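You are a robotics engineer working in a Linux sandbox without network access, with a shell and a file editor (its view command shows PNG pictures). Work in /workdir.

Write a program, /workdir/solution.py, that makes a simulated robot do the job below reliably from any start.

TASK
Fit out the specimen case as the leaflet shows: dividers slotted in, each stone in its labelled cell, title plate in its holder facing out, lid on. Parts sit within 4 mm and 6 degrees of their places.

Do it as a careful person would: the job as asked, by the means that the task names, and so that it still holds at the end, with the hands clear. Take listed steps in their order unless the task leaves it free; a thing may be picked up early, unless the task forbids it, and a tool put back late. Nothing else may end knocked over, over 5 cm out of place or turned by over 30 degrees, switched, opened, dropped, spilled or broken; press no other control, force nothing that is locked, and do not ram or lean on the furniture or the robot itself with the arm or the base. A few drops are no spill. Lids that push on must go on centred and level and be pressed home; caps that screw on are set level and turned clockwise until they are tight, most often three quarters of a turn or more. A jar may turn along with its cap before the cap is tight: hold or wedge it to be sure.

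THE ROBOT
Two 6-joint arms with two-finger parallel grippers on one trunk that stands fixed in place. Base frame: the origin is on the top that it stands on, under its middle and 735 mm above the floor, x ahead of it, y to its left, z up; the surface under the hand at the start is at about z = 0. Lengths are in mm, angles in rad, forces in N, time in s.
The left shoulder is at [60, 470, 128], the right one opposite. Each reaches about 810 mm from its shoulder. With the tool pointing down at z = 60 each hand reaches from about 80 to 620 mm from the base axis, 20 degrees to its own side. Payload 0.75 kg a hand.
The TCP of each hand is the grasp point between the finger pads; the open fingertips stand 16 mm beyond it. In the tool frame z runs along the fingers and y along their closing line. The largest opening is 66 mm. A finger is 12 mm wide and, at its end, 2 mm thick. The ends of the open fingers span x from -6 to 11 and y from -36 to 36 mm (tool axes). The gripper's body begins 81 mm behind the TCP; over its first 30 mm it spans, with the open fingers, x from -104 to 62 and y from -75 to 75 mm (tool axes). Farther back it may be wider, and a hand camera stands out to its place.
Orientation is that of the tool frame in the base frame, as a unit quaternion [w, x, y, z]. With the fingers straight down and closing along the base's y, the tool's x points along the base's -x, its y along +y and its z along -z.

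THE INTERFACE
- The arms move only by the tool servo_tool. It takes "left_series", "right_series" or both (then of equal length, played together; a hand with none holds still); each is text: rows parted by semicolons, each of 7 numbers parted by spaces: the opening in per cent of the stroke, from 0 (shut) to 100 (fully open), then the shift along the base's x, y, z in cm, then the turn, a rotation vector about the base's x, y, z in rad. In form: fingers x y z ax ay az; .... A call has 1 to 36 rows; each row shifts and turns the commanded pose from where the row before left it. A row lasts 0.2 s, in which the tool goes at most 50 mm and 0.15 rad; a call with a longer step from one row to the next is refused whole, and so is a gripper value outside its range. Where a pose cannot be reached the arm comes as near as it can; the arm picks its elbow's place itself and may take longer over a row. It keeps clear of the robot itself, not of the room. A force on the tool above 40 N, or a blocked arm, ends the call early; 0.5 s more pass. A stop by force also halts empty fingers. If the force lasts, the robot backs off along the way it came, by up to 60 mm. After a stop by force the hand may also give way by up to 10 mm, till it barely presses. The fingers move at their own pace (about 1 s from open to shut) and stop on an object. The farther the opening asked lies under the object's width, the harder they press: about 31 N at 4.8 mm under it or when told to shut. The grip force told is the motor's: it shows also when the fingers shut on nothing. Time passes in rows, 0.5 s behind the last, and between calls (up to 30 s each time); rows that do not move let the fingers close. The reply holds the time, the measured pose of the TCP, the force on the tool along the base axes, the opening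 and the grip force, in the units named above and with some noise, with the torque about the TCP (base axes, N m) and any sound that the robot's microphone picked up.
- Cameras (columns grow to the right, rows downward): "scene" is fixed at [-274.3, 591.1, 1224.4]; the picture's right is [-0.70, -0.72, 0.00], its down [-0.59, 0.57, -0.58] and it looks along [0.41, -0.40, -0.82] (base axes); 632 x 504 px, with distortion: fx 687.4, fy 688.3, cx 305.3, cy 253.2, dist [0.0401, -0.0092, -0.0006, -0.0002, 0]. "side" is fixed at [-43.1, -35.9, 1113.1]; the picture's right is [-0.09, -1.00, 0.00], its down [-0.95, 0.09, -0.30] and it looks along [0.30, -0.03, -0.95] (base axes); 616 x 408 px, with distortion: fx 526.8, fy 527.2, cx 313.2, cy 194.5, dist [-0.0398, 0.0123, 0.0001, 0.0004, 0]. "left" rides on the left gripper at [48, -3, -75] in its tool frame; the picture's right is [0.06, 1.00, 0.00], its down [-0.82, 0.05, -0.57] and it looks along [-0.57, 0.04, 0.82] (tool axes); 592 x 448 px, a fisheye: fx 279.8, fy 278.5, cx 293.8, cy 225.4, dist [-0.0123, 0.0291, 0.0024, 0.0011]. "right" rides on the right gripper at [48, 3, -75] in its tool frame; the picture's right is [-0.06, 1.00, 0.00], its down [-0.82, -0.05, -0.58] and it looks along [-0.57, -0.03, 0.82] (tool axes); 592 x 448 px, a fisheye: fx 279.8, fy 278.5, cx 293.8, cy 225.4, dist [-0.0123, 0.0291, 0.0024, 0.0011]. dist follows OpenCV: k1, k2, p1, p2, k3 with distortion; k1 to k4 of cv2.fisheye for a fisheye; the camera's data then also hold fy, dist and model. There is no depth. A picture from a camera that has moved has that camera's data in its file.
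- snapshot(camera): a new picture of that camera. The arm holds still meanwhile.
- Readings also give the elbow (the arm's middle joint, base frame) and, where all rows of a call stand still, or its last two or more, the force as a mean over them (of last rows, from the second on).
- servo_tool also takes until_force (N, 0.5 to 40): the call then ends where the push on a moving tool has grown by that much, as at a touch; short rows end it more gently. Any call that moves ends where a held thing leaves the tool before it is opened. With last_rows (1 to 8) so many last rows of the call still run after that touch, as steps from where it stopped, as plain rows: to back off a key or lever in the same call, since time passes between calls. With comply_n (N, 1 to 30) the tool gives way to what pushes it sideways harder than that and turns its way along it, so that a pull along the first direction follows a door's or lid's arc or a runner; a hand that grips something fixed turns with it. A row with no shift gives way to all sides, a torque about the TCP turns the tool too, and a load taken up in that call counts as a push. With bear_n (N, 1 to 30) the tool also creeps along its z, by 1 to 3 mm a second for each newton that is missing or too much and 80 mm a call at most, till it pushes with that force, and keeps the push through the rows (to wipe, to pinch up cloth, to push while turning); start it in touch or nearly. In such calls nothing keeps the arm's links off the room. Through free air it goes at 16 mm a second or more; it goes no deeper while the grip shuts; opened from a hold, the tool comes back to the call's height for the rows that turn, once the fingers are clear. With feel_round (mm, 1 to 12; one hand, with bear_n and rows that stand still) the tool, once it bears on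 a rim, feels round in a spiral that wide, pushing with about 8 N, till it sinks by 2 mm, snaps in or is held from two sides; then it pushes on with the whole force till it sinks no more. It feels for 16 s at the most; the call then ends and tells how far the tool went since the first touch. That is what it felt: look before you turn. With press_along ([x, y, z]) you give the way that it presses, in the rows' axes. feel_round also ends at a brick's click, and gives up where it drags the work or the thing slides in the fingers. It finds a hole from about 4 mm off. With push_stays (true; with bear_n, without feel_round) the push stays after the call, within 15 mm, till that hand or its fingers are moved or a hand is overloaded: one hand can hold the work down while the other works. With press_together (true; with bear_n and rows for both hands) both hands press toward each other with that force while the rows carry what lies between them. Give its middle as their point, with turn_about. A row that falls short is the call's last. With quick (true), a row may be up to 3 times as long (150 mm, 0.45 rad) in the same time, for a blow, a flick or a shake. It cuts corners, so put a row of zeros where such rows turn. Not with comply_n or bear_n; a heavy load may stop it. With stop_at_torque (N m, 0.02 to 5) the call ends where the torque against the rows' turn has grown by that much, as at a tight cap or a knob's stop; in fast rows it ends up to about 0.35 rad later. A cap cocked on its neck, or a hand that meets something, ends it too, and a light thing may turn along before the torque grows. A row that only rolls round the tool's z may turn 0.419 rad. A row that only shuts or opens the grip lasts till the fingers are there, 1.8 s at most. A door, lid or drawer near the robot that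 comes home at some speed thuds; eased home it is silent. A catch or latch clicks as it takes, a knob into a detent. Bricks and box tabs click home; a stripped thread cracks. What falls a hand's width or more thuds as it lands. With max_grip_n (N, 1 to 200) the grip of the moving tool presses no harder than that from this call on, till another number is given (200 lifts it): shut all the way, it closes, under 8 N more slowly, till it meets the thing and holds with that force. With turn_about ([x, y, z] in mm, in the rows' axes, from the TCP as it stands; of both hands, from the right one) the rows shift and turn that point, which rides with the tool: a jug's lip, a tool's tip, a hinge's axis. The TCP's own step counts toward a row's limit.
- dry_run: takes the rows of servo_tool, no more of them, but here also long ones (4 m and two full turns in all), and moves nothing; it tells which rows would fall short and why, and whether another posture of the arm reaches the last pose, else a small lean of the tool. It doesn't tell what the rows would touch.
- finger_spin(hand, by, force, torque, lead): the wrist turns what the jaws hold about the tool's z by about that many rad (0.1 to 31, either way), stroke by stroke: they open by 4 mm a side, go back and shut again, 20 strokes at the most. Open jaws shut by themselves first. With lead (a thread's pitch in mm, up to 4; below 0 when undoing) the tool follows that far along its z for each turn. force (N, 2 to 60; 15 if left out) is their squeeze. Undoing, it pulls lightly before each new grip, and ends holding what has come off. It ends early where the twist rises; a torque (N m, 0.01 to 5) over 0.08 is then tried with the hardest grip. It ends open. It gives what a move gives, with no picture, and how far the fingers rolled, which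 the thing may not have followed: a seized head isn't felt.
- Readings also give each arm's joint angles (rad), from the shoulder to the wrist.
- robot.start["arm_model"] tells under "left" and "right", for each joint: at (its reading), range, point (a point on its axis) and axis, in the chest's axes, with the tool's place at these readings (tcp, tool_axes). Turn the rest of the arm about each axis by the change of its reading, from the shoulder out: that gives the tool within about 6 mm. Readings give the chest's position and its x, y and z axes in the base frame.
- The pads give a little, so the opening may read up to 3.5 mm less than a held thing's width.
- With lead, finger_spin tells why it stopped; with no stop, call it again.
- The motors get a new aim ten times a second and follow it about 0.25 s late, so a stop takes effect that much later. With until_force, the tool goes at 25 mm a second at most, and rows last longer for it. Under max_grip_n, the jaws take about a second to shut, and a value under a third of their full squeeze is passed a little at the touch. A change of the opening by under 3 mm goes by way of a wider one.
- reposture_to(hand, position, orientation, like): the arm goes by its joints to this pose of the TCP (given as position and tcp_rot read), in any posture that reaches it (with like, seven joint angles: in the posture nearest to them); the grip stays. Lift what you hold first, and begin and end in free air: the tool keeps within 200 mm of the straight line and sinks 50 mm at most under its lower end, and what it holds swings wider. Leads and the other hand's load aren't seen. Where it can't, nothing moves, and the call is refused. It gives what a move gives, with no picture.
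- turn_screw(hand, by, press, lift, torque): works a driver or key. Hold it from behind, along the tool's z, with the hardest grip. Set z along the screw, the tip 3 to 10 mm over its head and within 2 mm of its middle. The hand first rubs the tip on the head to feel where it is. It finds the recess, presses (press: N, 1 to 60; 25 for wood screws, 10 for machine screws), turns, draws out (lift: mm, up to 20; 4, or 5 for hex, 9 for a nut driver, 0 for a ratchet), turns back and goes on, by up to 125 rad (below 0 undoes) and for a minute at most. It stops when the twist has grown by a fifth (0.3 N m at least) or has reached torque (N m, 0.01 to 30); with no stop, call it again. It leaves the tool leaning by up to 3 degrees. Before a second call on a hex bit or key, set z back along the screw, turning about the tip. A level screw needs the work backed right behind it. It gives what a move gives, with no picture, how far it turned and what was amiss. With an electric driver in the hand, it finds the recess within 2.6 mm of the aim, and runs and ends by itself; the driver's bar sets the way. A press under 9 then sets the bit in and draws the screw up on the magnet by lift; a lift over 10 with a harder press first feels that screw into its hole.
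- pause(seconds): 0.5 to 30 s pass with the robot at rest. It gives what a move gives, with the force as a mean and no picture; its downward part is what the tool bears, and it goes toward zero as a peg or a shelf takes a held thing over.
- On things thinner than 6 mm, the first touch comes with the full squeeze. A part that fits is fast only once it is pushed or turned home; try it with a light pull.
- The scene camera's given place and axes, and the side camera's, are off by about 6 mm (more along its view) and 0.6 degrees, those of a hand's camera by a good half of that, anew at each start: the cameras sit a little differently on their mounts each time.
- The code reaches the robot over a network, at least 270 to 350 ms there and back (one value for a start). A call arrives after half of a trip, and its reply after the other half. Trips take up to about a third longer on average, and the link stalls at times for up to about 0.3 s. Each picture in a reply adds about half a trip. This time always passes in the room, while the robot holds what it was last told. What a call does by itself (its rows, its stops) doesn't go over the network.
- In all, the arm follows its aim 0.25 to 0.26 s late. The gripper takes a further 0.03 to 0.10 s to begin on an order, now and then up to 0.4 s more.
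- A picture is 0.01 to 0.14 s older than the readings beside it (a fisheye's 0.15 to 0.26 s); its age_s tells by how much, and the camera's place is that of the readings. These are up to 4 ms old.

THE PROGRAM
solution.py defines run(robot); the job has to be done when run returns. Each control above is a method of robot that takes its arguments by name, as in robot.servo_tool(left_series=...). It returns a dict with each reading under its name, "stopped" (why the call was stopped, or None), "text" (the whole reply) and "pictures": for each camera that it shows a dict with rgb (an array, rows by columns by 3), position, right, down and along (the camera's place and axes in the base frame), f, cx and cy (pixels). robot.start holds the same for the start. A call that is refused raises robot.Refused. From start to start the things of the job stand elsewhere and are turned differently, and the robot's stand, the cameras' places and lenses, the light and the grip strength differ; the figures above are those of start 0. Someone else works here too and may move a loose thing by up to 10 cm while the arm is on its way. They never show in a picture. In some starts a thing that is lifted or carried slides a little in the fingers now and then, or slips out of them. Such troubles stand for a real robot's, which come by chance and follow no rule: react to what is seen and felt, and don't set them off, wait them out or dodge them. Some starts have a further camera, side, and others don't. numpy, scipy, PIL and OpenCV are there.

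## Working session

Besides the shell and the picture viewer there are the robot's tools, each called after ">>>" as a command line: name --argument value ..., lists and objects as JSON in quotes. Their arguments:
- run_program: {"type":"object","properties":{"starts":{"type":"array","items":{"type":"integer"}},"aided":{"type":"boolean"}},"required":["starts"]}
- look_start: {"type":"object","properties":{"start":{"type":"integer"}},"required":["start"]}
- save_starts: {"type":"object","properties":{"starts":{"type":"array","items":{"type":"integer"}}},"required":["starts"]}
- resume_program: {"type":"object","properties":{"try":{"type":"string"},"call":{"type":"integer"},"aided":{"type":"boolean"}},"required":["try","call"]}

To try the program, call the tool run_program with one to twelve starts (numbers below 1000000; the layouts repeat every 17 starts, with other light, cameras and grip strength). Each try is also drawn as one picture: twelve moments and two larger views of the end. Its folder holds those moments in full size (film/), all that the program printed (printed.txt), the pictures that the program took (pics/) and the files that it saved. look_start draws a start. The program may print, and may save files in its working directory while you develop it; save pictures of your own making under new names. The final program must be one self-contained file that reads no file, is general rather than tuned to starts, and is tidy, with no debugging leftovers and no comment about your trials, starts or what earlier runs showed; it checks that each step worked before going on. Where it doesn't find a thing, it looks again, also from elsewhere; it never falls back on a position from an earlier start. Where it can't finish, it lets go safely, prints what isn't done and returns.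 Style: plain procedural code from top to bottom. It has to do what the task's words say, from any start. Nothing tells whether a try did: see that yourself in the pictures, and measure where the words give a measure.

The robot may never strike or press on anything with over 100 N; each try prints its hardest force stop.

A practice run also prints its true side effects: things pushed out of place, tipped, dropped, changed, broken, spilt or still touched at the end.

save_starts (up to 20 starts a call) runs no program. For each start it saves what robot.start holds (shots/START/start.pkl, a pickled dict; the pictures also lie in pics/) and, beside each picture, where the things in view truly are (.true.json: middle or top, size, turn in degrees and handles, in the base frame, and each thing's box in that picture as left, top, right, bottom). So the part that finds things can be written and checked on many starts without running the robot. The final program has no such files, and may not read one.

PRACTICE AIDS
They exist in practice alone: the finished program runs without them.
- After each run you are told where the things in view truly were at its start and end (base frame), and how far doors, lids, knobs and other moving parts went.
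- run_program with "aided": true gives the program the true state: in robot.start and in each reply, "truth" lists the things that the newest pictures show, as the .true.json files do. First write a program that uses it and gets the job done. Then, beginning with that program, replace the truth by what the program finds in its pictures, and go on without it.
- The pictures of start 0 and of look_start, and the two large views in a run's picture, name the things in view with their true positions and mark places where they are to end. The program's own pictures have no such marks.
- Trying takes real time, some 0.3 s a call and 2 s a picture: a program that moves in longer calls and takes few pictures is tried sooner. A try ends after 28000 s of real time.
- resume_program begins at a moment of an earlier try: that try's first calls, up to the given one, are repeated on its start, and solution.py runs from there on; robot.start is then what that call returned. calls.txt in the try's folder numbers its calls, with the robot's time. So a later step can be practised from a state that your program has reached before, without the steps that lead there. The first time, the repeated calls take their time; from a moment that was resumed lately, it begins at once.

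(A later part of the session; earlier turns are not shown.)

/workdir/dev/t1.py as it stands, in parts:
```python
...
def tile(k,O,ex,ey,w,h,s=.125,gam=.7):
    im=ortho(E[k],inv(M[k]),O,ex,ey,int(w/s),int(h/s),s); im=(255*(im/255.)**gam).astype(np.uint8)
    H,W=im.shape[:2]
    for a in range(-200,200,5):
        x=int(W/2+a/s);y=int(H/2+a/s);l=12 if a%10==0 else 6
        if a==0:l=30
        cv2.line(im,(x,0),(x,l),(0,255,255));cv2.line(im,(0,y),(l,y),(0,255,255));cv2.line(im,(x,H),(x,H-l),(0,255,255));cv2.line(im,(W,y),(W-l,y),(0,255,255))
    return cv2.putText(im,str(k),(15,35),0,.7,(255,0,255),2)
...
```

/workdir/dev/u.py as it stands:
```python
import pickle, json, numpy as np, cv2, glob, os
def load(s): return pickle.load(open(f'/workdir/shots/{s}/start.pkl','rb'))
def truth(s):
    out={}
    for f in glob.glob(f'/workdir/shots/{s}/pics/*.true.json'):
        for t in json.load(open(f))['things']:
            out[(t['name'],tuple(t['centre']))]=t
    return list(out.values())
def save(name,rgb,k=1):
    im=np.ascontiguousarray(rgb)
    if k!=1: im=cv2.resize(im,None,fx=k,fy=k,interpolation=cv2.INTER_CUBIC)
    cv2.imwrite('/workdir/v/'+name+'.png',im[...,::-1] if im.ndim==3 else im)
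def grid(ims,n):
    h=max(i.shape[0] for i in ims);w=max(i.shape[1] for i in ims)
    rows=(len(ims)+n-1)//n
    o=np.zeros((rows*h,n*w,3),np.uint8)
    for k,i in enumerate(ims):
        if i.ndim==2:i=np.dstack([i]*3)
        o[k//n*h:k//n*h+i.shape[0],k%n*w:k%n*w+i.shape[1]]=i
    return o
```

View /workdir/v/a.png

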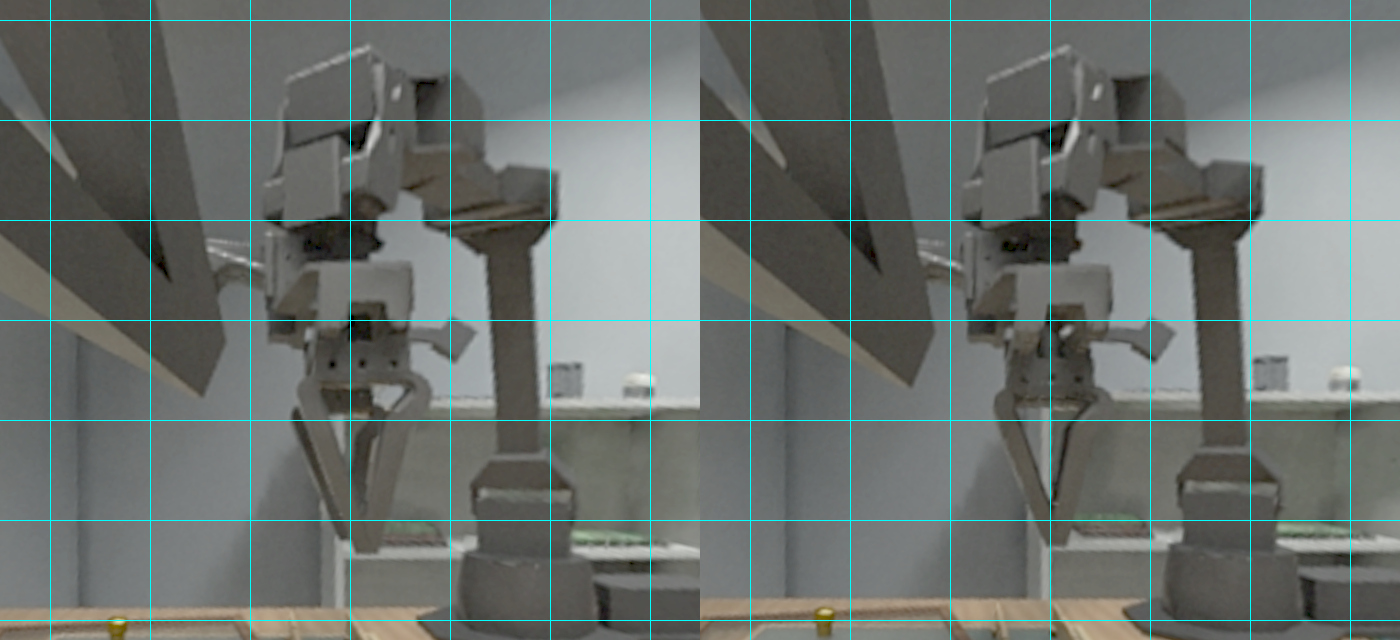

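```bash
mkdir -p /workdir/parts; cd /workdir/parts; cat > 10_geometry.py <<'EOF'
import itertools

import cv2
import numpy as np
from scipy.optimize import least_squares, linear_sum_assignment
from scipy.spatial.transform import Rotation

cv2.setNumThreads(1)


class Trouble(Exception):
    """A step did not work out."""


# --------------------------------------------------------------------------
# Poses: 4x4 matrices in mm, single or stacked
# --------------------------------------------------------------------------

def shift(x=0.0, y=0.0, z=0.0):
    pose = np.eye(4)
    pose[:3, 3] = x, y, z
    return pose


def turn(axis, angle):
    angle = np.asarray(angle, float)
    pose = np.tile(np.eye(4), angle.shape + (1, 1))
    i, j = {'x': (1, 2), 'y': (2, 0), 'z': (0, 1)}[axis]
    pose[..., i, i] = pose[..., j, j] = np.cos(angle)
    pose[..., j, i] = np.sin(angle)
    pose[..., i, j] = -np.sin(angle)
    return pose


def to_pose(vector):
    """The pose of a position followed by a rotation vector."""
    pose = shift(*vector[:3])
    pose[:3, :3] = cv2.Rodrigues(np.array(vector[3:], float))[0]
    return pose


def gap(start, end):
    """The shift and the turn, along the base axes, that lead from one pose to another."""
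    rotation = Rotation.from_matrix(end[:3, :3] @ start[:3, :3].T)
    return np.r_[end[:3, 3] - start[:3, 3], rotation.as_rotvec()]


def inverse(pose):
    return np.linalg.inv(pose)


def apply(pose, points):
    return np.asarray(points) @ pose[:3, :3].T + pose[:3, 3]


def length(vectors):
    return np.linalg.norm(vectors, axis=-1)


def heading(pose):
    return np.arctan2(pose[1, 0], pose[0, 0])


def box(x, y, z):
    """Middle and half size of the box with these three ranges."""
    low, high = np.sort([x, y, z], axis=1).T
    return np.r_[(low + high) / 2, (high - low) / 2]


def grid(*axes):
    return np.array(list(itertools.product(*axes)), float)


EOF
cat > 20_arms.py <<'EOF'
# --------------------------------------------------------------------------
# The arms
# --------------------------------------------------------------------------

HANDS = ('left', 'right')
OTHER = {'left': 'right', 'right': 'left'}
SIDE = {'left': 1, 'right': -1}
SHOULDER = {hand: shift(60, 470 * SIDE[hand], 128) for hand in HANDS}
UPPER_ARM, UPPER_LEAN = np.hypot(60, 300), np.arctan2(60, 300)
FOREARM, WRIST_TO_TCP, FULL_OPENING = 300.0, 199.7, 66.0
JOINT_LOW = np.array([-2.9, -1.6, 0.48, -1.9, 0.35, -2.92])
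JOINT_HIGH = np.array([2.9, 1.15, 2.9, 1.9, 2.08, 2.92])
POINTING_DOWN = np.diag([-1.0, 1, -1, 1])
CAMERA_MOUNT = {'left': to_pose([48, -3, -74.8, -0.4905, -0.4614, 1.4593]),
                'right': to_pose([48, 3, -74.0, -0.4694, -0.4977, 1.5742])}
# Usual size of an arm's errors: six joint zeros, its stand, its camera's mount.
ERROR_SIZE = np.repeat([0.02, 0.05, 3, 0.005, 4, 0.005], 3)

arms = {}       # for each hand: joints, opening, errors, held thing
things = {}     # for each thing that has been found: pose, shape
session = {}    # the robot


def links(hand, joints):
    """Poses of the elbow and of the TCP for these joint angles."""
    q = np.moveaxis(np.asarray(joints), -1, 0)
    elbow = (SHOULDER[hand] @ turn('z', q[0]) @ turn('y', q[1]) @ shift(60, 0, 300)
             @ turn('y', q[2] - np.pi / 2))
    tool = (elbow @ shift(FOREARM) @ turn('x', q[3]) @ turn('y', q[4]) @ turn('x', q[5])
            @ turn('y', np.pi / 2) @ shift(z=WRIST_TO_TCP))
    return elbow, tool


def solve_joints(hand, tool):
    """Joint angles for a pose of the TCP; the arm is stretched out where it is too far."""
    wrist = tool[..., :3, 3] - tool[..., :3, 2] * WRIST_TO_TCP - SHOULDER[hand][:3, 3]
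    x, y, z = np.moveaxis(wrist, -1, 0)
    cosine = (length(wrist) ** 2 - UPPER_ARM ** 2 - FOREARM ** 2) / (2 * UPPER_ARM * FOREARM)
    bend = np.arccos(np.clip(cosine, -1, 1))
    swing = np.arctan2(y, x)
    lean = (np.arctan2(np.hypot(x, y), z) - UPPER_LEAN
            - np.arctan2(FOREARM * np.sin(bend), UPPER_ARM + FOREARM * np.cos(bend)))
    elbow = bend + UPPER_LEAN
    rest = turn('y', np.pi / 2 - lean - elbow) @ turn('z', -swing) @ tool @ turn('y', -np.pi / 2)
    return np.stack([swing, lean, elbow, np.arctan2(rest[..., 1, 0], -rest[..., 2, 0]),
                     np.arccos(np.clip(rest[..., 0, 0], -1, 1)),
                     np.arctan2(rest[..., 0, 1], rest[..., 0, 2])], axis=-1)


def tool_pose(hand, joints=None, errors=None):
    """Where the TCP truly is when the joints read like this (as now, if not given)."""
    joints = arms[hand]['joints'] if joints is None else joints
    errors = arms[hand]['errors'] if errors is None else errors
    return to_pose(errors[6:12]) @ links(hand, joints + errors[:6])[1]


def joints_for(hand, tool):
    """The joint readings at which the TCP truly has this pose."""
    errors = arms[hand]['errors']
    return solve_joints(hand, inverse(to_pose(errors[6:12])) @ tool) - errors[:6]


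def joint_margin(joints):
    return np.minimum(joints - JOINT_LOW, JOINT_HIGH - joints).min(axis=-1)


def motor_aim(hand, joints, push):
    """The pose to command so that the soft joints come to these angles.

    Each joint sags under the arm's weight and trails by its friction; push (-1 to 1)
    is the share of that friction which the motor is to take up, and which way.
    """
    elbow, tool = links(hand, joints + np.r_[np.zeros((1, 6)), np.eye(6) * 1e-4])
    energy = (0.52 * elbow[:, 2, 3] + 0.6 * (elbow @ [150, 0, 0, 1])[:, 2]
              + 0.9 * (tool @ [-15, 0, -105, 1])[:, 2])
    torque = (energy[0] - energy[1:]) * 98.1
    sag = torque * [0, 2.85, 2.4, 12, 12, 0]
    friction = np.array([4.8, 3.5 + 1.15 * abs(torque[1]), 8, 2.6, 1.5, 5.8])
    return links(hand, joints + (friction * push - sag) / 1000)[1]


def take_readings(reply):
    for hand in HANDS:
        w, x, y, z = reply[hand + '_tcp_rot']
        tool = to_pose(np.r_[reply[hand + '_position'],
                             Rotation.from_quat([x, y, z, w]).as_rotvec()])
        arms[hand].update(joints=solve_joints(hand, tool), width=reply[hand + '_gripper_width'])
        if arms[hand]['held']:
            things[arms[hand]['held']]['pose'] = tool_pose(hand) @ arms[hand]['in_hand']


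def servo(hand, steps, **options):
    """Send rows of shifts and turns (mm, rad). Tells why the arm was stopped, if it was."""
    percent = np.clip(100 * arms[hand]['opening'] / FULL_OPENING, 0, 100)
    rows = [' '.join(f'{value:.5f}' for value in (percent, *step[:3] / 10, *step[3:]))
            for step in steps]
    for first in range(0, len(rows), 36):
        series = {hand + '_series': '; '.join(rows[first:first + 36])}
        reply = session['robot'].servo_tool(**series, **options)
        take_readings(reply)
        if reply['stopped']:
            return reply['stopped']
    return None


def follow(hand, path, boost=1.0, **options):
    """Run through a list of joint angles, one a row, and ease off the motors at its end."""
    path = np.vstack([arms[hand]['joints'], path])
    aims = [motor_aim(hand, path[0], 0)]
    for before, joints in zip(path, path[1:]):
        aims.append(motor_aim(hand, joints, boost * np.tanh((joints - before) / 0.001)))
    aims += [aims[-1], aims[-1], motor_aim(hand, path[-1], 0)]
    return servo(hand, [gap(a, b) for a, b in zip(aims, aims[1:])], **options)


def paced(hand, path, step):
    """Rows along a dense path of joint angles, with a gentle start and end."""
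    tools = links(hand, path)[1]
    strides = np.maximum(length(np.diff(tools[:, :3, 3], axis=0)) / step,
                         length(np.diff(tools[:, :3, :3], axis=0).reshape(-1, 9)) / 0.16)
    covered = np.r_[0, np.cumsum(strides + 1e-9)]
    speeds = np.minimum(1, 0.45 * np.arange(1, np.ceil(covered[-1] / 2) + 2))
    marks = np.cumsum(np.r_[speeds, speeds[::-1]])
    marks *= covered[-1] / marks[-1]
    return np.stack([np.interp(marks, covered, angles) for angles in path.T], axis=1)


def straight_path(hand, start, end):
    way = gap(start, end)
    tools = []
    for share in np.linspace(0, 1, 3 + int(length(way[:3]) / 8 + length(way[3:]) / 0.05)):
        tools.append(to_pose(way * share) @ shift(*-start[:3, 3]) @ start)
        tools[-1][:3, 3] += start[:3, 3]
    return joints_for(hand, np.array(tools))


def slide(hand, goal, step=20, **options):
    """Move the TCP in a straight line. Tells why the arm was stopped, if it was."""
    path = straight_path(hand, tool_pose(hand), goal)
    if joint_margin(path).min() < -0.1:
        raise Trouble(f'the {hand} arm cannot reach that far')
    return follow(hand, paced(hand, path, step), **options)


def settle(hand, goal, within=0.7, lever=60):
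    """Correct what the joints' friction has left, until the TCP is that near its goal."""
    for _ in range(5):
        miss = gap(tool_pose(hand), goal)
        if max(length(miss[:3]), length(miss[3:]) * lever) < within:
            return
        if length(miss[:3]) > 8 or length(miss[3:]) > 0.05:
            slide(hand, goal)
        else:
            follow(hand, [joints_for(hand, goal)], boost=0.85)


def set_opening(hand, opening):
    arms[hand]['opening'] = min(opening, FULL_OPENING)
    servo(hand, np.zeros((3, 6)))


EOF
cat > 30_room.py <<'EOF'
# --------------------------------------------------------------------------
# Keeping clear of things
# --------------------------------------------------------------------------

MAT_TOP = 9.0
BODY_BALLS = np.array(
    [(0, y, -104, 30) for y in (-50, 0, 50)] + [(50, 0, -88, 18), (0, 0, -150, 46)]
    + [(x, y, -120, 34) for x in (-35, -75) for y in (-20, 20)] + [(0, 0, -205, 58)], float)
FIXTURES = np.array([box((-56, 56), (-56, 56), (0, 70)), box((-30, 30), (-30, 30), (0, 1100))])
STANDS = {hand: box((-30, 150), (380 * SIDE[hand], 560 * SIDE[hand]), (0, 22)) for hand in HANDS}


def finger_points(opening, side):
    """Corners of one finger's outline at several heights, in the tool frame."""
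    return np.array([(x, side * (opening / 2 + y), 16 - up)
                     for up in (0, 6, 12, 18, 24, 30, 36, 44, 54, 68)
                     for x in (-1.5 - 0.42 * up, 4, 9 + 0.2 * up + 0.3 * max(up - 44, 0))
                     for y in (0.11 * up, 0.5 + 0.47 * up)])


def hand_balls(opening, load=None):
    """Balls (x, y, z, radius in the tool frame) that cover the hand and what it holds."""
    points = [finger_points(opening, side) for side in (-1, 1)]
    points = np.vstack(points + ([] if load is None else [load]))
    carriages = [(0, side * (opening / 2 + 14), -68, 28) for side in (-1, 1)]
    return np.vstack([np.c_[points, np.zeros(len(points))], carriages, BODY_BALLS])


def carried_points(name, in_hand):
    """Points all over a thing's boxes, in the frame of the hand that holds it."""
    return apply(in_hand, np.vstack([
        grid(*[np.linspace(m - h, m + h, 2 + int(h / 12)) for m, h in zip(part[:3], part[3:])])
        for part in things[name]['shape']['boxes']]))


def arm_balls(hand, joints, balls):
    """Middles (pose, ball, xyz) and radii of the balls that cover an arm."""
    errors = arms[hand]['errors']
    elbow, tool = to_pose(errors[6:12]) @ np.array(links(hand, np.atleast_2d(joints) + errors[:6]))
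    in_hand = balls[:, :3] @ tool[:, :3, :3].transpose(0, 2, 1) + tool[:, None, :3, 3]
    along = np.linspace(0, 1, 6)[:, None]
    joint = elbow[:, None, :3, 3]
    forearm = joint + along * FOREARM * elbow[:, None, :3, 0]
    upper = joint + along * (SHOULDER[hand][:3, 3] - joint)
    return np.concatenate([in_hand, forearm, upper], axis=1), np.r_[balls[:, 3], [50] * 12]


def present_balls(hand):
    arm = arms[hand]
    load = carried_points(arm['held'], arm['in_hand']) if arm['held'] else None
    return hand_balls(max(arm['width'], arm['opening']), load)


def box_distance(points, boxes):
    outside = np.abs(points[..., None, :] - boxes[:, :3]) - boxes[:, 3:]
    return (length(np.maximum(outside, 0)) + np.minimum(outside.max(axis=-1), 0)).min(axis=-1)


def clearance(hand, joints, balls=None, ignore=(), floor=MAT_TOP, other_arm=True):
    """For each row of joint angles, how near the arm comes to anything (60 mm at most)."""
    middles, radii = arm_balls(hand, joints, present_balls(hand) if balls is None else balls)
    room = np.minimum(middles[..., 2] - radii - floor, 60)
    obstacles = [(np.eye(4), np.vstack([FIXTURES, STANDS[hand]]))]
    obstacles += [(thing['pose'], thing['shape']['boxes']) for name, thing in things.items()
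                  if name not in ignore and name != arms[hand]['held']]
    for pose, boxes in obstacles:
        local = apply(inverse(pose), middles)
        low, high = (boxes[:, :3] - boxes[:, 3:]).min(0), (boxes[:, :3] + boxes[:, 3:]).max(0)
        near = np.maximum(low - local, local - high).max(axis=-1) - radii < room
        away = box_distance(local[near], boxes) - np.broadcast_to(radii, near.shape)[near]
        room[near] = np.minimum(room[near], away)
    room = room.min(axis=1)
    if other_arm:
        other = OTHER[hand]
        theirs, sizes = arm_balls(other, arms[other]['joints'], hand_balls(arms[other]['width']))
        room = np.minimum(room, ball_distance(middles, radii, theirs[0], sizes))
    return room


def ball_distance(middles, radii, others, other_radii):
    """For each pose, the least distance of its balls from a set of other balls."""
    keep, keep_other = thinned(radii), thinned(other_radii)
    apart = length(middles[:, keep, None] - others[keep_other])
    return (apart - np.maximum(radii[keep, None], 4) - np.maximum(other_radii[keep_other], 4)
            ).min(axis=(1, 2))


def thinned(radii):
    return (radii > 0) | (np.arange(len(radii)) % 5 == 0)


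def rest_joints(hand):
    return joints_for(hand, shift(260, 400 * SIDE[hand], 230) @ POINTING_DOWN)


def free_path(hand, goal):
    """A dense path of joint angles to the goal that keeps off everything known, or None."""
    start = arms[hand]['joints']

    def raised(joints, up):
        tool = tool_pose(hand, joints)
        for back in np.linspace(0, 0.4, 9):
            inward = (SHOULDER[hand][:2, 3] - tool[:2, 3]) * back
            higher = joints_for(hand, shift(*inward, up) @ tool)
            if joint_margin(higher) > 0:
                return higher
        return joints

    routes = [[]]
    for via in ([], [rest_joints(hand)]):
        for up in (40, 90, 150):
            routes += [[raised(start, up), *via, raised(goal, up)], [*via, raised(goal, up)],
                       [raised(start, up), *via]]
    ends = clearance(hand, [start, goal]) - 2
    for route in routes:
        corners = [start, *route, goal]
        path = np.vstack([np.linspace(a, b, 2 + int(np.abs(b - a) @ [40, 40, 30, 15, 15, 10]))
                          for a, b in zip(corners, corners[1:])])
        places = links(hand, path)[1][:, :3, 3]
        wanted = np.minimum(ends[0] + length(places - places[0]) / 5,
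                            ends[1] + length(places - places[-1]) / 5)
        if (clearance(hand, path) > np.minimum(wanted, 22)).all():
            return path
    return None


def travel(hand, goal):
    """Take the arm through free air to these joint angles; the other arm makes room."""
    path = free_path(hand, goal)
    if path is None and not arms[OTHER[hand]]['held']:
        aside = free_path(OTHER[hand], rest_joints(OTHER[hand]))
        if aside is not None:
            follow(OTHER[hand], paced(OTHER[hand], aside, 40))
            path = free_path(hand, goal)
    if path is None:
        raise Trouble(f'the {hand} arm has no free way')
    if follow(hand, paced(hand, path, 30 if arms[hand]['held'] else 40)):
        raise Trouble(f'the {hand} arm was stopped on its way')


def rest(hand):
    if np.abs(arms[hand]['joints'] - rest_joints(hand)).max() > 0.1:
        travel(hand, rest_joints(hand))


EOF
```

```text
(no output)
```

```bash
cd /workdir/parts; cat > 40_pictures.py <<'EOF'
# --------------------------------------------------------------------------
# Pictures from the hand cameras
# --------------------------------------------------------------------------

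BEST_SIGHT = np.radians(12)     # from the tool's axis: the part of the picture the fingers leave free


def camera_pose(shot, errors=None):
    hand = shot['hand']
    errors = arms[hand]['errors'] if errors is None else errors
    return tool_pose(hand, shot['joints'], errors) @ to_pose(errors[12:]) @ CAMERA_MOUNT[hand]


def project(shot, points):
    """Pixels of points given in the camera's frame."""
    radius = np.hypot(points[..., 0], points[..., 1]) + 1e-9
    angle = np.minimum(np.arctan2(radius, points[..., 2]), 1.5)
    scale = angle * np.polyval(np.r_[shot['dist'][::-1], 1], angle ** 2) / radius
    return points[..., :2] * scale[..., None] * shot['focal'] + shot['centre']


def sample(image, pixels, interpolation=cv2.INTER_LINEAR):
    pixels = pixels.astype(np.float32)
    return cv2.remap(image, pixels[..., 0], pixels[..., 1], interpolation)


def photograph(hand):
    picture = session['robot'].snapshot(camera=hand)['pictures'][hand]
    return {'hand': hand, 'joints': arms[hand]['joints'], 'rgb': np.array(picture['rgb']),
            'focal': np.array([picture['f'], picture['fy']]), 'dist': np.array(picture['dist']),
            'centre': np.array([picture['cx'], picture['cy']]),
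            'arms': {name: (arm['joints'], arm['width']) for name, arm in arms.items()}}


def open_view(shot):
    """Mask of the pixels in which the robot is not in its own way."""
    if 'open' in shot:
        return shot['open']
    hand, to_camera = shot['hand'], inverse(camera_pose(shot))
    mask = np.zeros(shot['rgb'].shape[:2], np.uint8)
    cv2.circle(mask, np.int32(shot['centre']).tolist(), int(1.1 * shot['focal'][0]), 1, -1)
    cv2.rectangle(mask, (0, 0), (mask.shape[1] - 1, mask.shape[0] - 1), 0, 4)

    def cover(points, border):
        outline = cv2.convexHull(np.int32(project(shot, apply(to_camera, points))))
        cv2.fillConvexPoly(mask, outline, 0)
        cv2.polylines(mask, [outline], True, 0, border)

    for name, (joints, width) in shot['arms'].items():
        for side in (-1, 1):
            finger = apply(tool_pose(name, joints), finger_points(width, side))
            for first in range(0, len(finger) - 6, 6):
                cover(finger[first:first + 12], 5)
        middles, radii = arm_balls(name, joints, hand_balls(width))
        own = 12 if name == hand else len(radii)
        for middle, radius in zip(middles[0, -own:], radii[-own:]):
            if radius > 0 and apply(to_camera, middle)[2] > radius / 2:
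                cover(middle + grid(*[(-0.7, 0.7)] * 3) * radius * 0.9, 1)
    shot['open'] = mask
    return mask


def plan_view(shot, frame, size, scale):
    """The picture as it falls on the frame's xy plane (rows along y), and where it is valid."""
    x, y = np.meshgrid(*[(np.arange(side / scale) - side / scale // 2) * scale for side in size])
    points = apply(inverse(camera_pose(shot)) @ frame, np.dstack([x, y, 0 * x]))
    pixels = project(shot, points)
    valid = sample(open_view(shot), pixels, cv2.INTER_NEAREST) > 0
    return sample(shot['rgb'], pixels).astype(np.float32), valid


def behind(eye, points, boxes, shrink):
    """Which points are hidden from the eye by one of the boxes."""
    rays = (points - eye)[:, None] + 1e-9
    half = np.maximum(boxes[:, 3:] - shrink, 0.1)
    one, two = (boxes[:, :3] - half - eye) / rays, (boxes[:, :3] + half - eye) / rays
    enter, leave = np.minimum(one, two).max(axis=-1), np.maximum(one, two).min(axis=-1)
    return ((enter < leave) & (enter < 1) & (leave > 0)).any(axis=1)


def hidden(eye, points, skip=()):
    """Which points of the room a known thing hides from the eye."""
    covered = behind(eye, points, FIXTURES, 0)
    for name, thing in things.items():
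        if name not in skip:
            back = inverse(thing['pose'])
            covered |= behind(apply(back, eye), apply(back, points), thing['shape']['screens'], 0.3)
    return covered


def view_pose(hand, target, bearing, slant, distance):
    """The tool pose whose camera looks at the target along a bearing, slanted from the plumb."""
    sight = shift(*target) @ turn('z', bearing) @ turn('y', -np.asarray(slant))
    return (sight @ shift(z=distance) @ turn('y', BEST_SIGHT) @ POINTING_DOWN
            @ shift(*-CAMERA_MOUNT[hand][:3, 3]))


def look(hand, target, eye, skip=()):
    """Photograph a point from as near to the wished place as the arm can safely get."""
    wish = np.asarray(eye, float)
    choices = grid(np.radians(range(0, 360, 15)), np.radians(range(-10, 70, 10)))
    tools = np.vstack([view_pose(hand, target, *choices.T, length(wish - target) * factor)
                       for factor in (1, 1.25, 1.6)])
    joints = joints_for(hand, tools)
    eyes = (tools @ CAMERA_MOUNT[hand])[:, :3, 3]
    cost = (length(eyes - wish) + 8 * np.abs(joints - arms[hand]['joints']).sum(axis=1)
            + 15 * np.abs(joints[:, 5]))
    order = [index for index in np.argsort(cost) if joint_margin(joints[index]) > 0.02]
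    for some in np.array_split(order, 1 + len(order) // 24):
        if not len(some):
            break
        roomy = clearance(hand, joints[some], other_arm=bool(arms[OTHER[hand]]['held'])) > 24
        for index in some[roomy]:
            if not hidden(eyes[index], np.array([target], float), skip)[0]:
                travel(hand, joints[index])
                return photograph(hand)
    raise Trouble(f'the {hand} camera cannot get a view')


EOF
cd /workdir/dev; cat > build.py <<'EOF'
"""build.py [extra files...] -> ../solution.py from parts (+ dev extras); also lib.py for offline use"""
import sys,glob
src=''.join(open(f).read() for f in sorted(glob.glob('/workdir/parts/*.py')))
open('/workdir/dev/lib.py','w').write(src)
if sys.argv[1:]!=['lib']:
    open('/workdir/solution.py','w').write(src.rstrip()+'\n'+''.join('\n\n'+open(f).read() for f in sys.argv[1:]))
EOF
python build.py lib; cat > cov.py <<'EOF'
from lib import *
import u,time
np.set_printoptions(suppress=True,linewidth=200,precision=2)
for h in HANDS: arms[h]=dict(errors=np.zeros(18),held=None,opening=66,width=66)
for h in HANDS: arms[h]['joints']=rest_joints(h)
print(arms['right']['joints'])
things['leaf']=dict(pose=np.eye(4),shape=dict(boxes=np.array([box((495,700),(-260,260),(0,310))])))
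def shot(h,q): return dict(hand=h,joints=q,rgb=np.zeros((448,592,3),np.uint8),focal=np.array([279.8,278.5]),dist=np.array([-0.0123,0.0291,0.0024,0.0011]),centre=np.array([293.8,225.4]),arms={h:(q,66),OTHER[h]:(arms[OTHER[h]]['joints'],66)})
P=grid(np.arange(20,721,20),np.arange(-600,61,20),[15])
P=P[(length(P[:,:2]-[60,-470])>110)&(length(P[:,:2])>70)&~((P[:,0]>560)&(P[:,1]>-200))&(length(P[:,:2]-[60,-470])<700)]
h='right';C=[];V=[]
for x,y,b,s in grid(range(80,561,60),range(-560,-20,60),range(0,360,45),(0,15,30)):
    T=view_pose(h,(0,0,0),np.radians(b),np.radians(s),0);T[:3,3]+=(x,y,320)
    q=joints_for(h,T)
    if joint_margin(q)<.1 or abs(q[5])>2.2 or clearance(h,q)[0]<35: continue
    sh=shot(h,q);cam=camera_pose(sh);X=apply(inverse(cam),P)
    ok=sample(cv2.erode(open_view(sh),np.ones((21,21))),project(sh,X)[None],cv2.INTER_NEAREST)[0]>0
    d=length(X);C.append((x,y,b,s));V.append(ok*np.clip((470-d)/100,0,1))
V=np.array(V);print(V.shape)
np.savez('cov.npz',V=V,C=np.array(C),P=P)
rng=np.random.default_rng(0)
def sc(c): return (1-np.exp(-c*.9)).mean(-1)
for n in (6,7,8):
  best=(0,)
  for t in range(4):
    S=list(rng.integers(len(V),size=n))
    for it in range(5):
        for i in range(n):
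            c=V[S].sum(0)-V[S[i]];S[i]=sc(c+V).argmax()
    if sc(V[S].sum(0))>best[0]: best=(sc(V[S].sum(0)),S)
  c=V[best[1]].sum(0);print(n,best[0],(c<.5).mean(),(c<1.3).mean());print(np.array(C)[best[1]].astype(int).tolist())
EOF
time python cov.py
```

```text
[ 0.34 -0.49  2.03  0.    1.6   0.34]
(991, 1023)
6 0.7844773617412872 0.021505376344086023 0.2130987292277615
[[260, -140, 135, 0], [500, -380, 315, 0], [260, -80, 315, 0], [560, -500, 90, 0], [320, -200, 135, 0], [260, -440, 135, 0]]
7 0.8330323324413177 0.0019550342130987292 0.13294232649071358
[[260, -440, 135, 0], [500, -440, 135, 0], [560, -500, 90, 0], [320, -140, 135, 0], [260, -140, 135, 0], [260, -140, 90, 0], [440, -380, 315, 0]]
8 0.8677623342781878 0.0009775171065493646 0.08308895405669599
[[560, -500, 90, 0], [320, -140, 135, 0], [500, -380, 315, 0], [140, -80, 0, 0], [260, -440, 135, 0], [320, -200, 135, 0], [320, -140, 90, 0], [500, -440, 135, 0]]
real	0m5.366s
user	0m4.903s
sys	0m0.536s
```

```bash
cd /workdir/parts; cat > 50_fit.py <<'EOF'
# --------------------------------------------------------------------------
# Fitting a thing's edges to pictures
# --------------------------------------------------------------------------

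def trace(shot, shape, pose, spread, skip):
    """Search across each visible edge piece of a shape for edges in the picture.

    Gives, for each piece, the offsets (pixels) and weights of the edges found, and how a
    small change of the pose, in units of spread, moves the piece across itself.
    """
    camera = camera_pose(shot)
    to_camera, eye = inverse(camera) @ pose, camera[:3, 3]
    pieces = shape['edges']
    spots = pieces[:, None, :3] + np.linspace(-1, 1, 7)[:, None] * pieces[:, None, 3:6]
    pixels = project(shot, apply(to_camera, spots))
    tangent = pixels[:, -1] - pixels[:, 0]
    seen = sample(open_view(shot), pixels, cv2.INTER_NEAREST).all(axis=1) & (length(tangent) > 2)
    for end in (0, -1):
        seen[seen] = ~(hidden(eye, apply(pose, spots[seen, end]), skip)
                       | behind(apply(inverse(pose), eye), spots[seen, end], shape['screens'], 0.3))
    if not seen.any():
        return None
    pieces, pixels, tangent = pieces[seen], pixels[seen], tangent[seen]
    normal = tangent[:, ::-1] * [1, -1] / length(tangent)[:, None]
    moved = [project(shot, apply(to_camera @ to_pose(nudge), pieces[:, :3]))
             for nudge in np.diag(spread) / 100]
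    rates = ((np.array(moved) - pixels[:, 3]) * normal).sum(axis=2).T * 100

    reach = int(np.clip(2.5 * np.percentile(length(rates), 90), 3, 45)) + 4
    offsets = np.arange(-reach, reach + 0.1, 0.5)
    band = (pixels[:, :, None] + normal[:, None, None] * offsets[:, None]).reshape(-1, len(offsets), 2)
    colours = sample(shot['rgb'].astype(np.float32), band, cv2.INTER_CUBIC)
    colours = colours.reshape(len(pieces), 7, -1, 3).mean(axis=1)
    smooth = cv2.GaussianBlur(colours, (7, 1), 1.1)
    level = cv2.blur(colours.mean(axis=2), (17, 1)) + 12
    step = length(np.roll(smooth, 1, axis=1) - np.roll(smooth, -1, axis=1))
    before, after = np.roll(smooth, 5, axis=1), np.roll(smooth, -5, axis=1)
    line = np.maximum(length(before + after - 2 * smooth) - length(before - after), 0) / 2
    ink = pieces[:, 6:] > 0
    strength = np.where(ink, length(before + after - 2 * smooth), step) / level
    low, high = np.roll(strength, 1, axis=1), np.roll(strength, -1, axis=1)
    peak = (strength > low) & (strength >= high) & (np.abs(offsets) < reach - 2.5)
    peak &= sample(open_view(shot), band[3::7], cv2.INTER_NEAREST) > 0
    place = offsets + 0.25 * (low - high) / np.minimum(low + high - 2 * strength, -1e-6)
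    contrast = np.where(ink, line / level, strength) * peak
    best = np.argsort(-contrast, axis=1)[:, :8]
    contrast = np.take_along_axis(contrast, best, axis=1)
    return {'points': pieces[:, :3], 'pixels': pixels[:, 3], 'normal': normal, 'rates': rates,
            'offsets': np.take_along_axis(place * peak, best, axis=1),
            'weights': contrast ** 2 / (contrast ** 2 + 0.06 ** 2)}


def agreement(offsets, weights, predicted, blur):
    """How well each piece lies on a picture edge, and that edge's offset."""
    match = weights * np.exp(-0.5 * np.minimum((offsets - predicted[..., None]) / blur, 9) ** 2)
    nearest = match.argmax(axis=-1)[..., None]
    return (np.take_along_axis(match, nearest, axis=-1)[..., 0],
            np.take_along_axis(np.broadcast_to(offsets, match.shape), nearest, axis=-1)[..., 0])


def best_change(rates, offsets, weights, done, tries):
    """The change of pose, in units of its spread, that lays the most pieces on edges."""
    guesses = np.zeros((1, 6))
    if tries:
        places = np.arange(-50, 50.1, 0.5)
        table = agreement(offsets[:, None], weights[:, None], places, 1.5)[0]
        table -= cv2.blur(table, (41, 1))
        random = np.random.default_rng(0)
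        for scatter in (1.0, 0.3):
            guesses = np.repeat(guesses, tries // len(guesses), axis=0)
            guesses = guesses + scatter * random.normal(size=guesses.shape)
            columns = np.clip(np.rint(guesses @ rates.T * 2).astype(int) + 100, 0, 200)
            score = table[np.arange(len(rates)), columns].sum(axis=1)
            guesses = guesses[np.argsort(-score)[:16]]
        guesses = np.vstack([guesses, np.zeros(6)])
    for blur in (2, 1.5, 1.2, 1, 0.8, 0.8, 0.8) if tries else (1, 0.8, 0.7, 0.6, 0.6):
        match, target = agreement(offsets, weights, guesses @ rates.T, blur)
        normal = np.einsum('gn,ni,nj->gij', match / blur ** 2, rates, rates) + np.eye(6)
        pull = (match * target / blur ** 2) @ rates - done
        guesses = np.linalg.solve(normal, pull[..., None])[..., 0]
    score = agreement(offsets, weights, guesses @ rates.T, 0.8)[0].sum(axis=1)
    return guesses[np.argmax(score - 0.5 * length(guesses + done) ** 2)]


def fit(shape, pose, shots, spread, skip=(), tries=2400):
    """Lay a shape on the pictures, starting from a pose that is off by about spread.

    The spread is in the shape's axes (3 in mm, 3 in degrees). Gives the pose, the share of
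    its visible edges that the pictures confirm, and how many edge pieces that is.
    """
    spread = np.r_[spread[:3], np.radians(spread[3:])] + 1e-4
    done = np.zeros(6)
    for scale, tries in ((1, tries), (0.3, tries // 4), (0.05, 0)):
        traces = [found for shot in shots
                  if (found := trace(shot, shape, pose, spread * scale, skip))]
        if not traces:
            return pose, 0.0, 0
        rates, offsets, weights = (np.vstack([found[key] for found in traces])
                                   for key in ('rates', 'offsets', 'weights'))
        scale = scale if tries else 1
        rates = rates if tries else rates / 0.05
        change = best_change(rates, offsets, weights, done * scale, tries)
        pose = pose @ to_pose(change * scale * spread)
        done += change * scale
    match = agreement(offsets, weights, rates @ change, 0.9)[0]
    return pose, match.mean(), match.sum()


EOF
cat > 45_shapes.py <<'EOF'
# --------------------------------------------------------------------------
# The shapes of the job's things
# --------------------------------------------------------------------------

def edges(*corners, closed=False, piece=12, ink=False):
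    """Pieces (middle, half vector, printed or not) of the line through some corners."""
    corners = np.array(corners, float)
    pieces = []
    for start, end in zip(corners, np.roll(corners, -1, axis=0) if closed else corners[1:]):
        count = max(1, round(length(end - start) / piece))
        pieces += [np.r_[start + (end - start) * (index + 0.5) / count,
                         (end - start) * 0.42 / count, ink] for index in range(count)]
    return np.array(pieces)


def rectangle(half_x, half_y, z, **options):
    return edges((half_x, half_y, z), (-half_x, half_y, z), (-half_x, -half_y, z),
                 (half_x, -half_y, z), closed=True, **options)


def circle(x, y, z, radius, count=14, **options):
    angles = np.arange(count) * 2 * np.pi / count
    radius /= np.cos(np.pi / count) ** 0.7
    return edges(*np.c_[x + radius * np.cos(angles), y + radius * np.sin(angles), 0 * angles + z],
                 closed=True, piece=99, **options)


def make_shape(boxes, *edge_lists, screens=None):
    boxes = np.reshape(boxes, (-1, 6))
    return {'boxes': boxes, 'screens': boxes if screens is None else np.reshape(screens, (-1, 6)),
            'edges': np.vstack([np.zeros((0, 7)), *edge_lists])}


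# The case's frame lies on the middle of its card, x away from the plate holder.
CARD_HEIGHT, RIM_HEIGHT, PITCH = 19.4, 41.6, 62.0
CELLS = grid((PITCH, 0, -PITCH), np.array([1.5, 0.5, -0.5, -1.5]) * PITCH, [0])
RING_OFFSET, RING_RADIUS = -3.1, 18.6
CASE_WALLS = [wall for s in (-1, 1) for wall in (
    box((96 * s, 102 * s), (-133, 133), (-10, RIM_HEIGHT)),
    box((-102, 102), (127 * s, 133 * s), (-10, RIM_HEIGHT)),
    box((91 * s, 96 * s), (-127, 127), (0, 33.6)), box((-96, 96), (122 * s, 127 * s), (0, 33.6)))]
RINGS = make_shape(CASE_WALLS, *[circle(*cell, RING_RADIUS, ink=True) for cell in CELLS])


EOF
cat > 60_calibrate.py <<'EOF'
# --------------------------------------------------------------------------
# Finding the case's card, and learning the arms' errors from its rings
# --------------------------------------------------------------------------

def search_rings(shot, frame, size, angles):
    """Score and pose of the best match of the card's twelve rings round a frame."""
    image, valid = plan_view(shot, frame, size, 1.0)
    image = np.log(cv2.GaussianBlur(image, (0, 0), 0.7) + 10)
    ink = cv2.morphologyEx(image, cv2.MORPH_BLACKHAT, np.ones((5, 5))).max(axis=2)
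    ink = cv2.resize(np.minimum(ink, 0.15) * valid, None, fx=0.5, fy=0.5,
                     interpolation=cv2.INTER_AREA)
    away = np.hypot(*np.mgrid[-14:15, -14:15]) * 2
    margin, best = 75, (0.0, frame)
    for scale in np.arange(0.88, 1.14, 0.04):
        ring = np.exp(-0.5 * ((away - RING_RADIUS * scale) / 1.5) ** 2)
        disc = 1.0 * (away < (RING_RADIUS + 5) * scale)
        rings = cv2.filter2D(ink, -1, ring / ring.sum() - disc / disc.sum())
        rings = cv2.dilate(np.sqrt(np.maximum(rings, 0)), np.ones((3, 3)))
        rows, columns = rings.shape
        rings = np.pad(cv2.blur(rings, (3, 3)), margin)
        for angle in angles:
            steps = np.rint(apply(turn('z', angle), CELLS) * scale / 2).astype(int) + margin
            total = sum(rings[y:y + rows, x:x + columns] for x, y, _ in steps)
            _, score, _, (column, row) = cv2.minMaxLoc(total)
            if score > best[0]:
                pose = frame @ shift(2 * column + 0.5 - size[0] / 2, 2 * row + 0.5 - size[1] / 2)
                eye = camera_pose(shot)[:3, 3]
                pose[:3, 3] = eye + (pose[:3, 3] - eye) / scale
                best = score, pose @ turn('z', angle)
    return best


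def sight_rings(shot, card):
    """The points of the rings that a picture shows, with their pixels, or None."""
    pose = search_rings(shot, card, (320, 380), np.radians(np.arange(-9, 10, 3)))[1]
    pose, share, count = fit(RINGS, pose, [shot], (3, 3, 5, 3, 3, 1.5), skip=things)
    if share < 0.55 or count < 35:
        return None
    found = trace(shot, RINGS, pose, np.full(6, 1e-4), things)
    match, offset = agreement(found['offsets'], found['weights'], np.zeros(len(found['rates'])), 0.6)
    good = match > 0.4
    return {'shot': shot, 'pose': pose, 'points': found['points'][good],
            'normal': found['normal'][good],
            'pixels': (found['pixels'] + found['normal'] * offset[:, None])[good]}


def solve_errors(sightings, card):
    """The arms' errors and the card's pose that explain all the sightings of the rings."""
    def unpack(unknowns):
        errors = {hand: unknowns[18 * index:18 * index + 18] * ERROR_SIZE
                  for index, hand in enumerate(HANDS)}
        return errors, card @ shift(*unknowns[36:38] * 30) @ turn('z', unknowns[38] * 0.1)

    def misses(unknowns):
        errors, pose = unpack(unknowns)
        rows = []
        for seen in sightings:
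            shot = seen['shot']
            to_camera = inverse(camera_pose(shot, errors[shot['hand']])) @ pose
            pixels = project(shot, apply(to_camera, seen['points']))
            rows.append(((pixels - seen['pixels']) * seen['normal']).sum(axis=1))
        return np.concatenate(rows + [unknowns])

    unknowns = least_squares(misses, np.zeros(39), loss='soft_l1', f_scale=3, max_nfev=12).x
    unknowns = least_squares(misses, unknowns, loss='cauchy', f_scale=1.5, max_nfev=8).x
    return *unpack(unknowns), np.median(np.abs(misses(unknowns)))


def varied_views(hand, card, count):
    """Joint angles, as unlike each other as can be, from which the card is in view."""
    choices = grid(np.radians(range(0, 360, 15)), np.radians(range(-10, 45, 10)))
    target = card[:3, 3] + (0, 25 * SIDE[hand], 0)
    joints = joints_for(hand, np.vstack([view_pose(hand, target, *choices.T, distance)
                                         for distance in (200, 270)]))
    joints = joints[joint_margin(joints) > 0.08]
    joints = joints[clearance(hand, joints, other_arm=False) > 45]
    chosen = [arms[hand]['joints']]
    for _ in range(min(count, len(joints))):
        apart = length((joints[:, None] - np.array(chosen)) * [2, 2, 1.5, 1.5, 1.5, 0.5])
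        chosen.append(joints[apart.min(axis=1).argmax()])
    return sorted(chosen[1:], key=lambda angles: angles[5])


EOF
cd ../dev; python build.py lib; cat > r1.py <<'EOF'
from lib import *
import u,time,pickle
np.set_printoptions(suppress=True,linewidth=200,precision=2)
for h in HANDS: arms[h]=dict(errors=np.zeros(18),held=None,opening=66,width=66)
def mkshot(h,p,r):
    take_readings(r)
    return {'hand': h, 'joints': arms[h]['joints'], 'rgb': np.array(p['rgb']),'focal': np.array([p['f'], p['fy']]), 'dist': np.array(p['dist']),'centre': np.array([p['cx'], p['cy']]),'arms': {name: (arm['joints'], arm['width']) for name, arm in arms.items()}}
if __name__=='__main__':
  for s in (0,1,8):
    for h in HANDS: arms[h]['errors']=np.zeros(18)
    L=pickle.load(open(f'../runs/005_start{s}/log.pkl','rb'))
    S=[mkshot(e['c'],e['pic'],e['r']) for e in L if e['kind']=='pic'][::3]
    t=time.time();sc,card=search_rings(S[0],shift(400,0,CARD_HEIGHT),(600,700),np.radians(np.arange(-90,90,4)));print(sc,card[:3,3],np.degrees(heading(card)),time.time()-t)
    card[2,3]=CARD_HEIGHT
    t=time.time();G=[sight_rings(x,card) for x in S];print([g and len(g['points']) for g in G],time.time()-t)
    t=time.time();err,card,m=solve_errors([g for g in G if g],card);print(m,card[:3,3],np.degrees(heading(card)),time.time()-t)
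    for h in HANDS: arms[h]['errors']=err[h];print(err[h]/ERROR_SIZE)
    print(np.array([gap(card,sight_rings(x,card)['pose'])*[1,1,1,57,57,57] for x,g in zip(S,G) if g]).std(0))
    if s==0: u.save('a',u.grid([x['rgb']//2+127*open_view(x)[...,None]*np.uint8([0,0,1]) for x in S[2:5]+S[12:15]],3),.7)
EOF
python r1.py
```

```text
2.145048141479492 [421.38  28.32  26.01] -90.0 0.19960689544677734
[110, 117, 112, 94, 102, 109, 118, 115, 104, 106, 112, 96, 93, 78, 96, 107, 93, 112, 109] 1.0247695446014404
2.344750796532874 [413.7   19.74  19.4 ] -97.46785419701713 1.2557597160339355
[ 7.92 -1.07 11.54 -3.42 -4.51  6.78  0.26 -7.54  3.39  5.43 -0.95 -1.5  -2.37  1.87 -9.02 -0.19  5.6  -0.7 ]
[-5.13  0.16 -0.04  0.07 -0.05  0.7  -0.24  7.41 -4.9  -0.64 -5.33  0.73 -0.55  0.67  0.69 -0.57 -1.66 -0.28]
[30.45 21.2   4.85  1.75  2.97  1.76]
2.2473504543304443 [400.5  50.5  19.4] 2.0 0.196486234664917
[142, 123, 124, 114, 138, 133, 150, 114, 119, 136, 121, 115, 99, 112, 112, 116, 104, 92, 124] 1.0127575397491455
0.1534089415990978 [396.67  51.    19.4 ] 0.38481792092768213 1.2730965614318848
[ 0.57  0.22  0.04 -0.53  0.11 -0.2   0.12  0.21 -0.24 -0.29 -1.42  0.05 -0.77 -0.98 -0.51 -0.88  0.33 -0.02]
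[ 0.25  0.3  -0.14 -0.09 -0.17  0.81 -0.11 -0.21  0.48 -0.18 -0.51 -0.04  0.73 -0.81 -0.73  0.58  0.07  0.06]
[0.1  0.21 0.2  0.07 0.08 0.05]
2.1042697429656982 [404.57 -50.26  29.1 ] -2.0 0.19670796394348145
[141, 127, 119, 115, 127, 145, 138, 74, 138, 137, 133, 130, 100, 87, 108, 130, 106, 106, 127] 1.0280838012695312
0.15075233789265405 [392.74 -47.62  19.4 ] 0.07207395506676116 1.534782886505127
[-0.46 -0.8   0.69  0.69  0.39 -0.36 -0.18 -0.23 -1.24  0.61  0.65 -0.01 -0.68  1.01  0.03 -1.79  0.11 -0.03]
[-1.11 -0.59  0.51  1.26  0.38 -1.17  0.22  0.22  0.11  0.31  0.55 -0.   -0.43  0.04  0.17 -0.09 -0.36 -0.08]
[ 0.17 20.08  0.18  0.12  0.14  0.06]
```

```bash
cd /workdir/dev; cat > r2.py <<'EOF'
from r1 import *
for s in (1,8):
    for h in HANDS: arms[h]['errors']=np.zeros(18)
    L=pickle.load(open(f'../runs/005_start{s}/log.pkl','rb'))
    S=[mkshot(e['c'],e['pic'],e['r']) for e in L if e['kind']=='pic'][::3]
    card=shift(395,{1:50,8:-50}[s],CARD_HEIGHT);V={h:[[] for _ in CELLS] for h in HANDS}
    for x in S:
        g=sight_rings(x,card)
        if not g: continue
        image,valid=plan_view(x,g['pose'],(240,300),1.)
        image = np.log(cv2.GaussianBlur(image, (0, 0), 0.7) + 10)
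        ink = cv2.morphologyEx(image, cv2.MORPH_BLACKHAT, np.ones((5, 5)))
        for k,c in enumerate(CELLS):
            a=np.arange(60)/60*2*np.pi;p=np.rint(np.c_[c[0]+120+18.6*np.cos(a),c[1]+150+18.6*np.sin(a)]).astype(int)
            if valid[p[:,1],p[:,0]].all(): V[x['hand']][k].append(np.median(ink[p[:,1],p[:,0]],0))
    for k in range(12): print(k,*[np.median(V[h][k],0) if V[h][k] else None for h in HANDS])
EOF
python r2.py
```

```text
0 [0.1  0.13 0.06] [0.1  0.13 0.08]
1 [0.03 0.05 0.12] [0.05 0.07 0.16]
2 [0.14 0.08 0.12] [0.2  0.12 0.17]
3 [0. 0. 0.] [0. 0. 0.]
4 [0.08 0.19 0.21] [0.1  0.2  0.22]
5 [0.11 0.15 0.18] [0.16 0.2  0.25]
6 [0.18 0.15 0.07] [0.29 0.24 0.11]
7 [0.   0.   0.12] [0.   0.01 0.21]
8 [0.16 0.16 0.18] [0.25 0.26 0.27]
9 [0.   0.05 0.02] [0.01 0.07 0.03]
10 [0.07 0.07 0.06] [0.13 0.12 0.12]
11 [0.01 0.05 0.09] [0.02 0.13 0.21]
0 [0.2  0.27 0.12] [0.12 0.16 0.09]
1 [0.06 0.09 0.21] [0.04 0.06 0.15]
2 [0.21 0.12 0.18] [0.2  0.12 0.17]
3 [0. 0. 0.] [0. 0. 0.]
4 [0.14 0.32 0.34] [0.11 0.2  0.23]
5 [0.17 0.23 0.29] [0.15 0.19 0.24]
6 [0.26 0.22 0.12] [0.26 0.23 0.11]
7 [0.   0.01 0.11] [0.   0.01 0.19]
8 [0.37 0.37 0.38] [0.22 0.22 0.23]
9 [0.01 0.08 0.03] [0.01 0.04 0.02]
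10 [0.13 0.12 0.11] [0.12 0.11 0.1 ]
11 [0.03 0.11 0.19] [0.02 0.12 0.21]
```

```bash
cd /workdir/parts; python - <<'EOF'
s=open('60_calibrate.py').read()
a=s.index("    ink = cv2.morphologyEx");b=s.index("            _, score, _")
s=s[:a]+'''    ink = cv2.morphologyEx(image, cv2.MORPH_BLACKHAT, np.ones((5, 5)))
    ink *= (valid / np.maximum(1, ink.max(axis=2) / 0.2))[..., None]
    ink = cv2.resize(ink, None, fx=0.5, fy=0.5, interpolation=cv2.INTER_AREA)
    rows, columns = ink.shape[:2]
    away = np.hypot(*np.mgrid[-14:15, -14:15]) * 2
    margin, best = 75, (0.0, frame)
    for scale in np.arange(0.88, 1.14, 0.04):
        ring = np.exp(-0.5 * ((away - RING_RADIUS * scale) / 1.5) ** 2)
        disc = 1.0 * (away < (RING_RADIUS + 5) * scale)
        rings = np.maximum(cv2.filter2D(ink, -1, ring / ring.sum() - disc / disc.sum()), 1e-6)
        likeness = (rings / length(rings)[..., None]) @ (RING_INKS.T / length(RING_INKS))
        maps = np.float32(np.sqrt(length(rings))[..., None] * np.exp(15 * (likeness - 1)))
        maps = cv2.blur(cv2.dilate(maps, np.ones((3, 3))), (3, 3))
        maps = [np.pad(layer, margin) for layer in cv2.split(maps)]
        for angle in angles:
            steps = np.rint(apply(turn('z', angle), CELLS) * scale / 2).astype(int) + margin
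            total = sum(layer[y:y + rows, x:x + columns] for layer, (x, y, _) in zip(maps, steps))
'''+s[b:]
open('60_calibrate.py','w').write(s)
s=open('45_shapes.py').read()
s=s.replace("RING_OFFSET, RING_RADIUS = -3.1, 18.6\n","""RING_OFFSET, RING_RADIUS = -3.1, 18.6
# How much each cell's ring darkens the card in red, green and blue.
RING_INKS = np.array([(6, 8, 4), (3, 4, 9), (7, 4, 6), (1, 1, 1), (3, 6.5, 7), (4, 6, 7),
                      (7, 6, 3), (0, 0.5, 9), (1, 1, 1), (1, 9, 4), (1, 1, 1), (1, 5, 9)])
""")
open('45_shapes.py','w').write(s)
EOF
cd ../dev; sed -i 's/np.arange(-90,90,4)/np.arange(-180,180,4)/' r1.py; python build.py lib; python r1.py
```

```text
2.5043320655822754 [390.61  -2.45  26.01] 0.0 0.4740028381347656
[123, 144, 133, 116, 123, 121, 135, 150, 128, 122, 134, 114, 104, 94, 121, 130, 107, 123, 133] 1.929081916809082
0.11717068669087899 [398.83  -1.32  19.4 ] -0.1963458278739189 1.3572306632995605
[ 0.18  0.21 -0.41 -0.57 -0.25 -0.38  0.02  0.36 -0.25 -0.44  0.05  0.06  0.15 -0.08 -0.73  0.06 -2.22 -0.04]
[ 0.02  0.02  0.   -0.05 -0.21  0.1  -0.04 -0.36 -0.77 -0.87 -0.75 -0.07 -0.95  0.37  1.66 -1.38 -0.11  0.01]
[0.1  0.12 0.21 0.09 0.07 0.06]
2.4801464080810547 [400.5  52.5  19.4] 4.0 0.47543787956237793
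[142, 123, 124, 114, 138, 133, 150, 114, 119, 136, 121, 115, 99, 112, 112, 116, 104, 92, 124] 1.8648602962493896
0.15351037771152298 [396.66  51.05  19.4 ] 0.39104828372083633 1.3191816806793213
[ 0.57  0.22  0.04 -0.53  0.11 -0.2   0.11  0.21 -0.24 -0.29 -1.42  0.06 -0.77 -0.98 -0.51 -0.88  0.33 -0.02]
[ 0.26  0.3  -0.14 -0.09 -0.17  0.81 -0.1  -0.21  0.48 -0.18 -0.5  -0.03  0.73 -0.81 -0.73  0.58  0.07  0.06]
[0.1  0.21 0.2  0.07 0.08 0.05]
2.303971529006958 [404.57 -50.26  29.1 ] -4.0 0.4756453037261963
[141, 127, 119, 115, 127, 145, 138, 87, 138, 137, 133, 130, 109, 87, 108, 130, 106, 106, 127] 1.9883782863616943
0.15244559978965622 [393.37 -47.45  19.4 ] 0.08960403210828675 1.5333411693572998
[-0.39 -0.43  0.61  0.69  0.38 -0.34 -0.14 -0.36 -0.5  -0.3  -0.09 -0.02 -0.7   1.04  0.04 -1.57  0.2  -0.03]
[-1.14 -0.31  0.38  1.24  0.37 -1.19  0.17  0.35  0.68  0.62  0.25 -0.01 -0.38 -0.01  0.23 -0.31 -0.58 -0.07]
[0.14 0.13 0.16 0.09 0.13 0.05]
```

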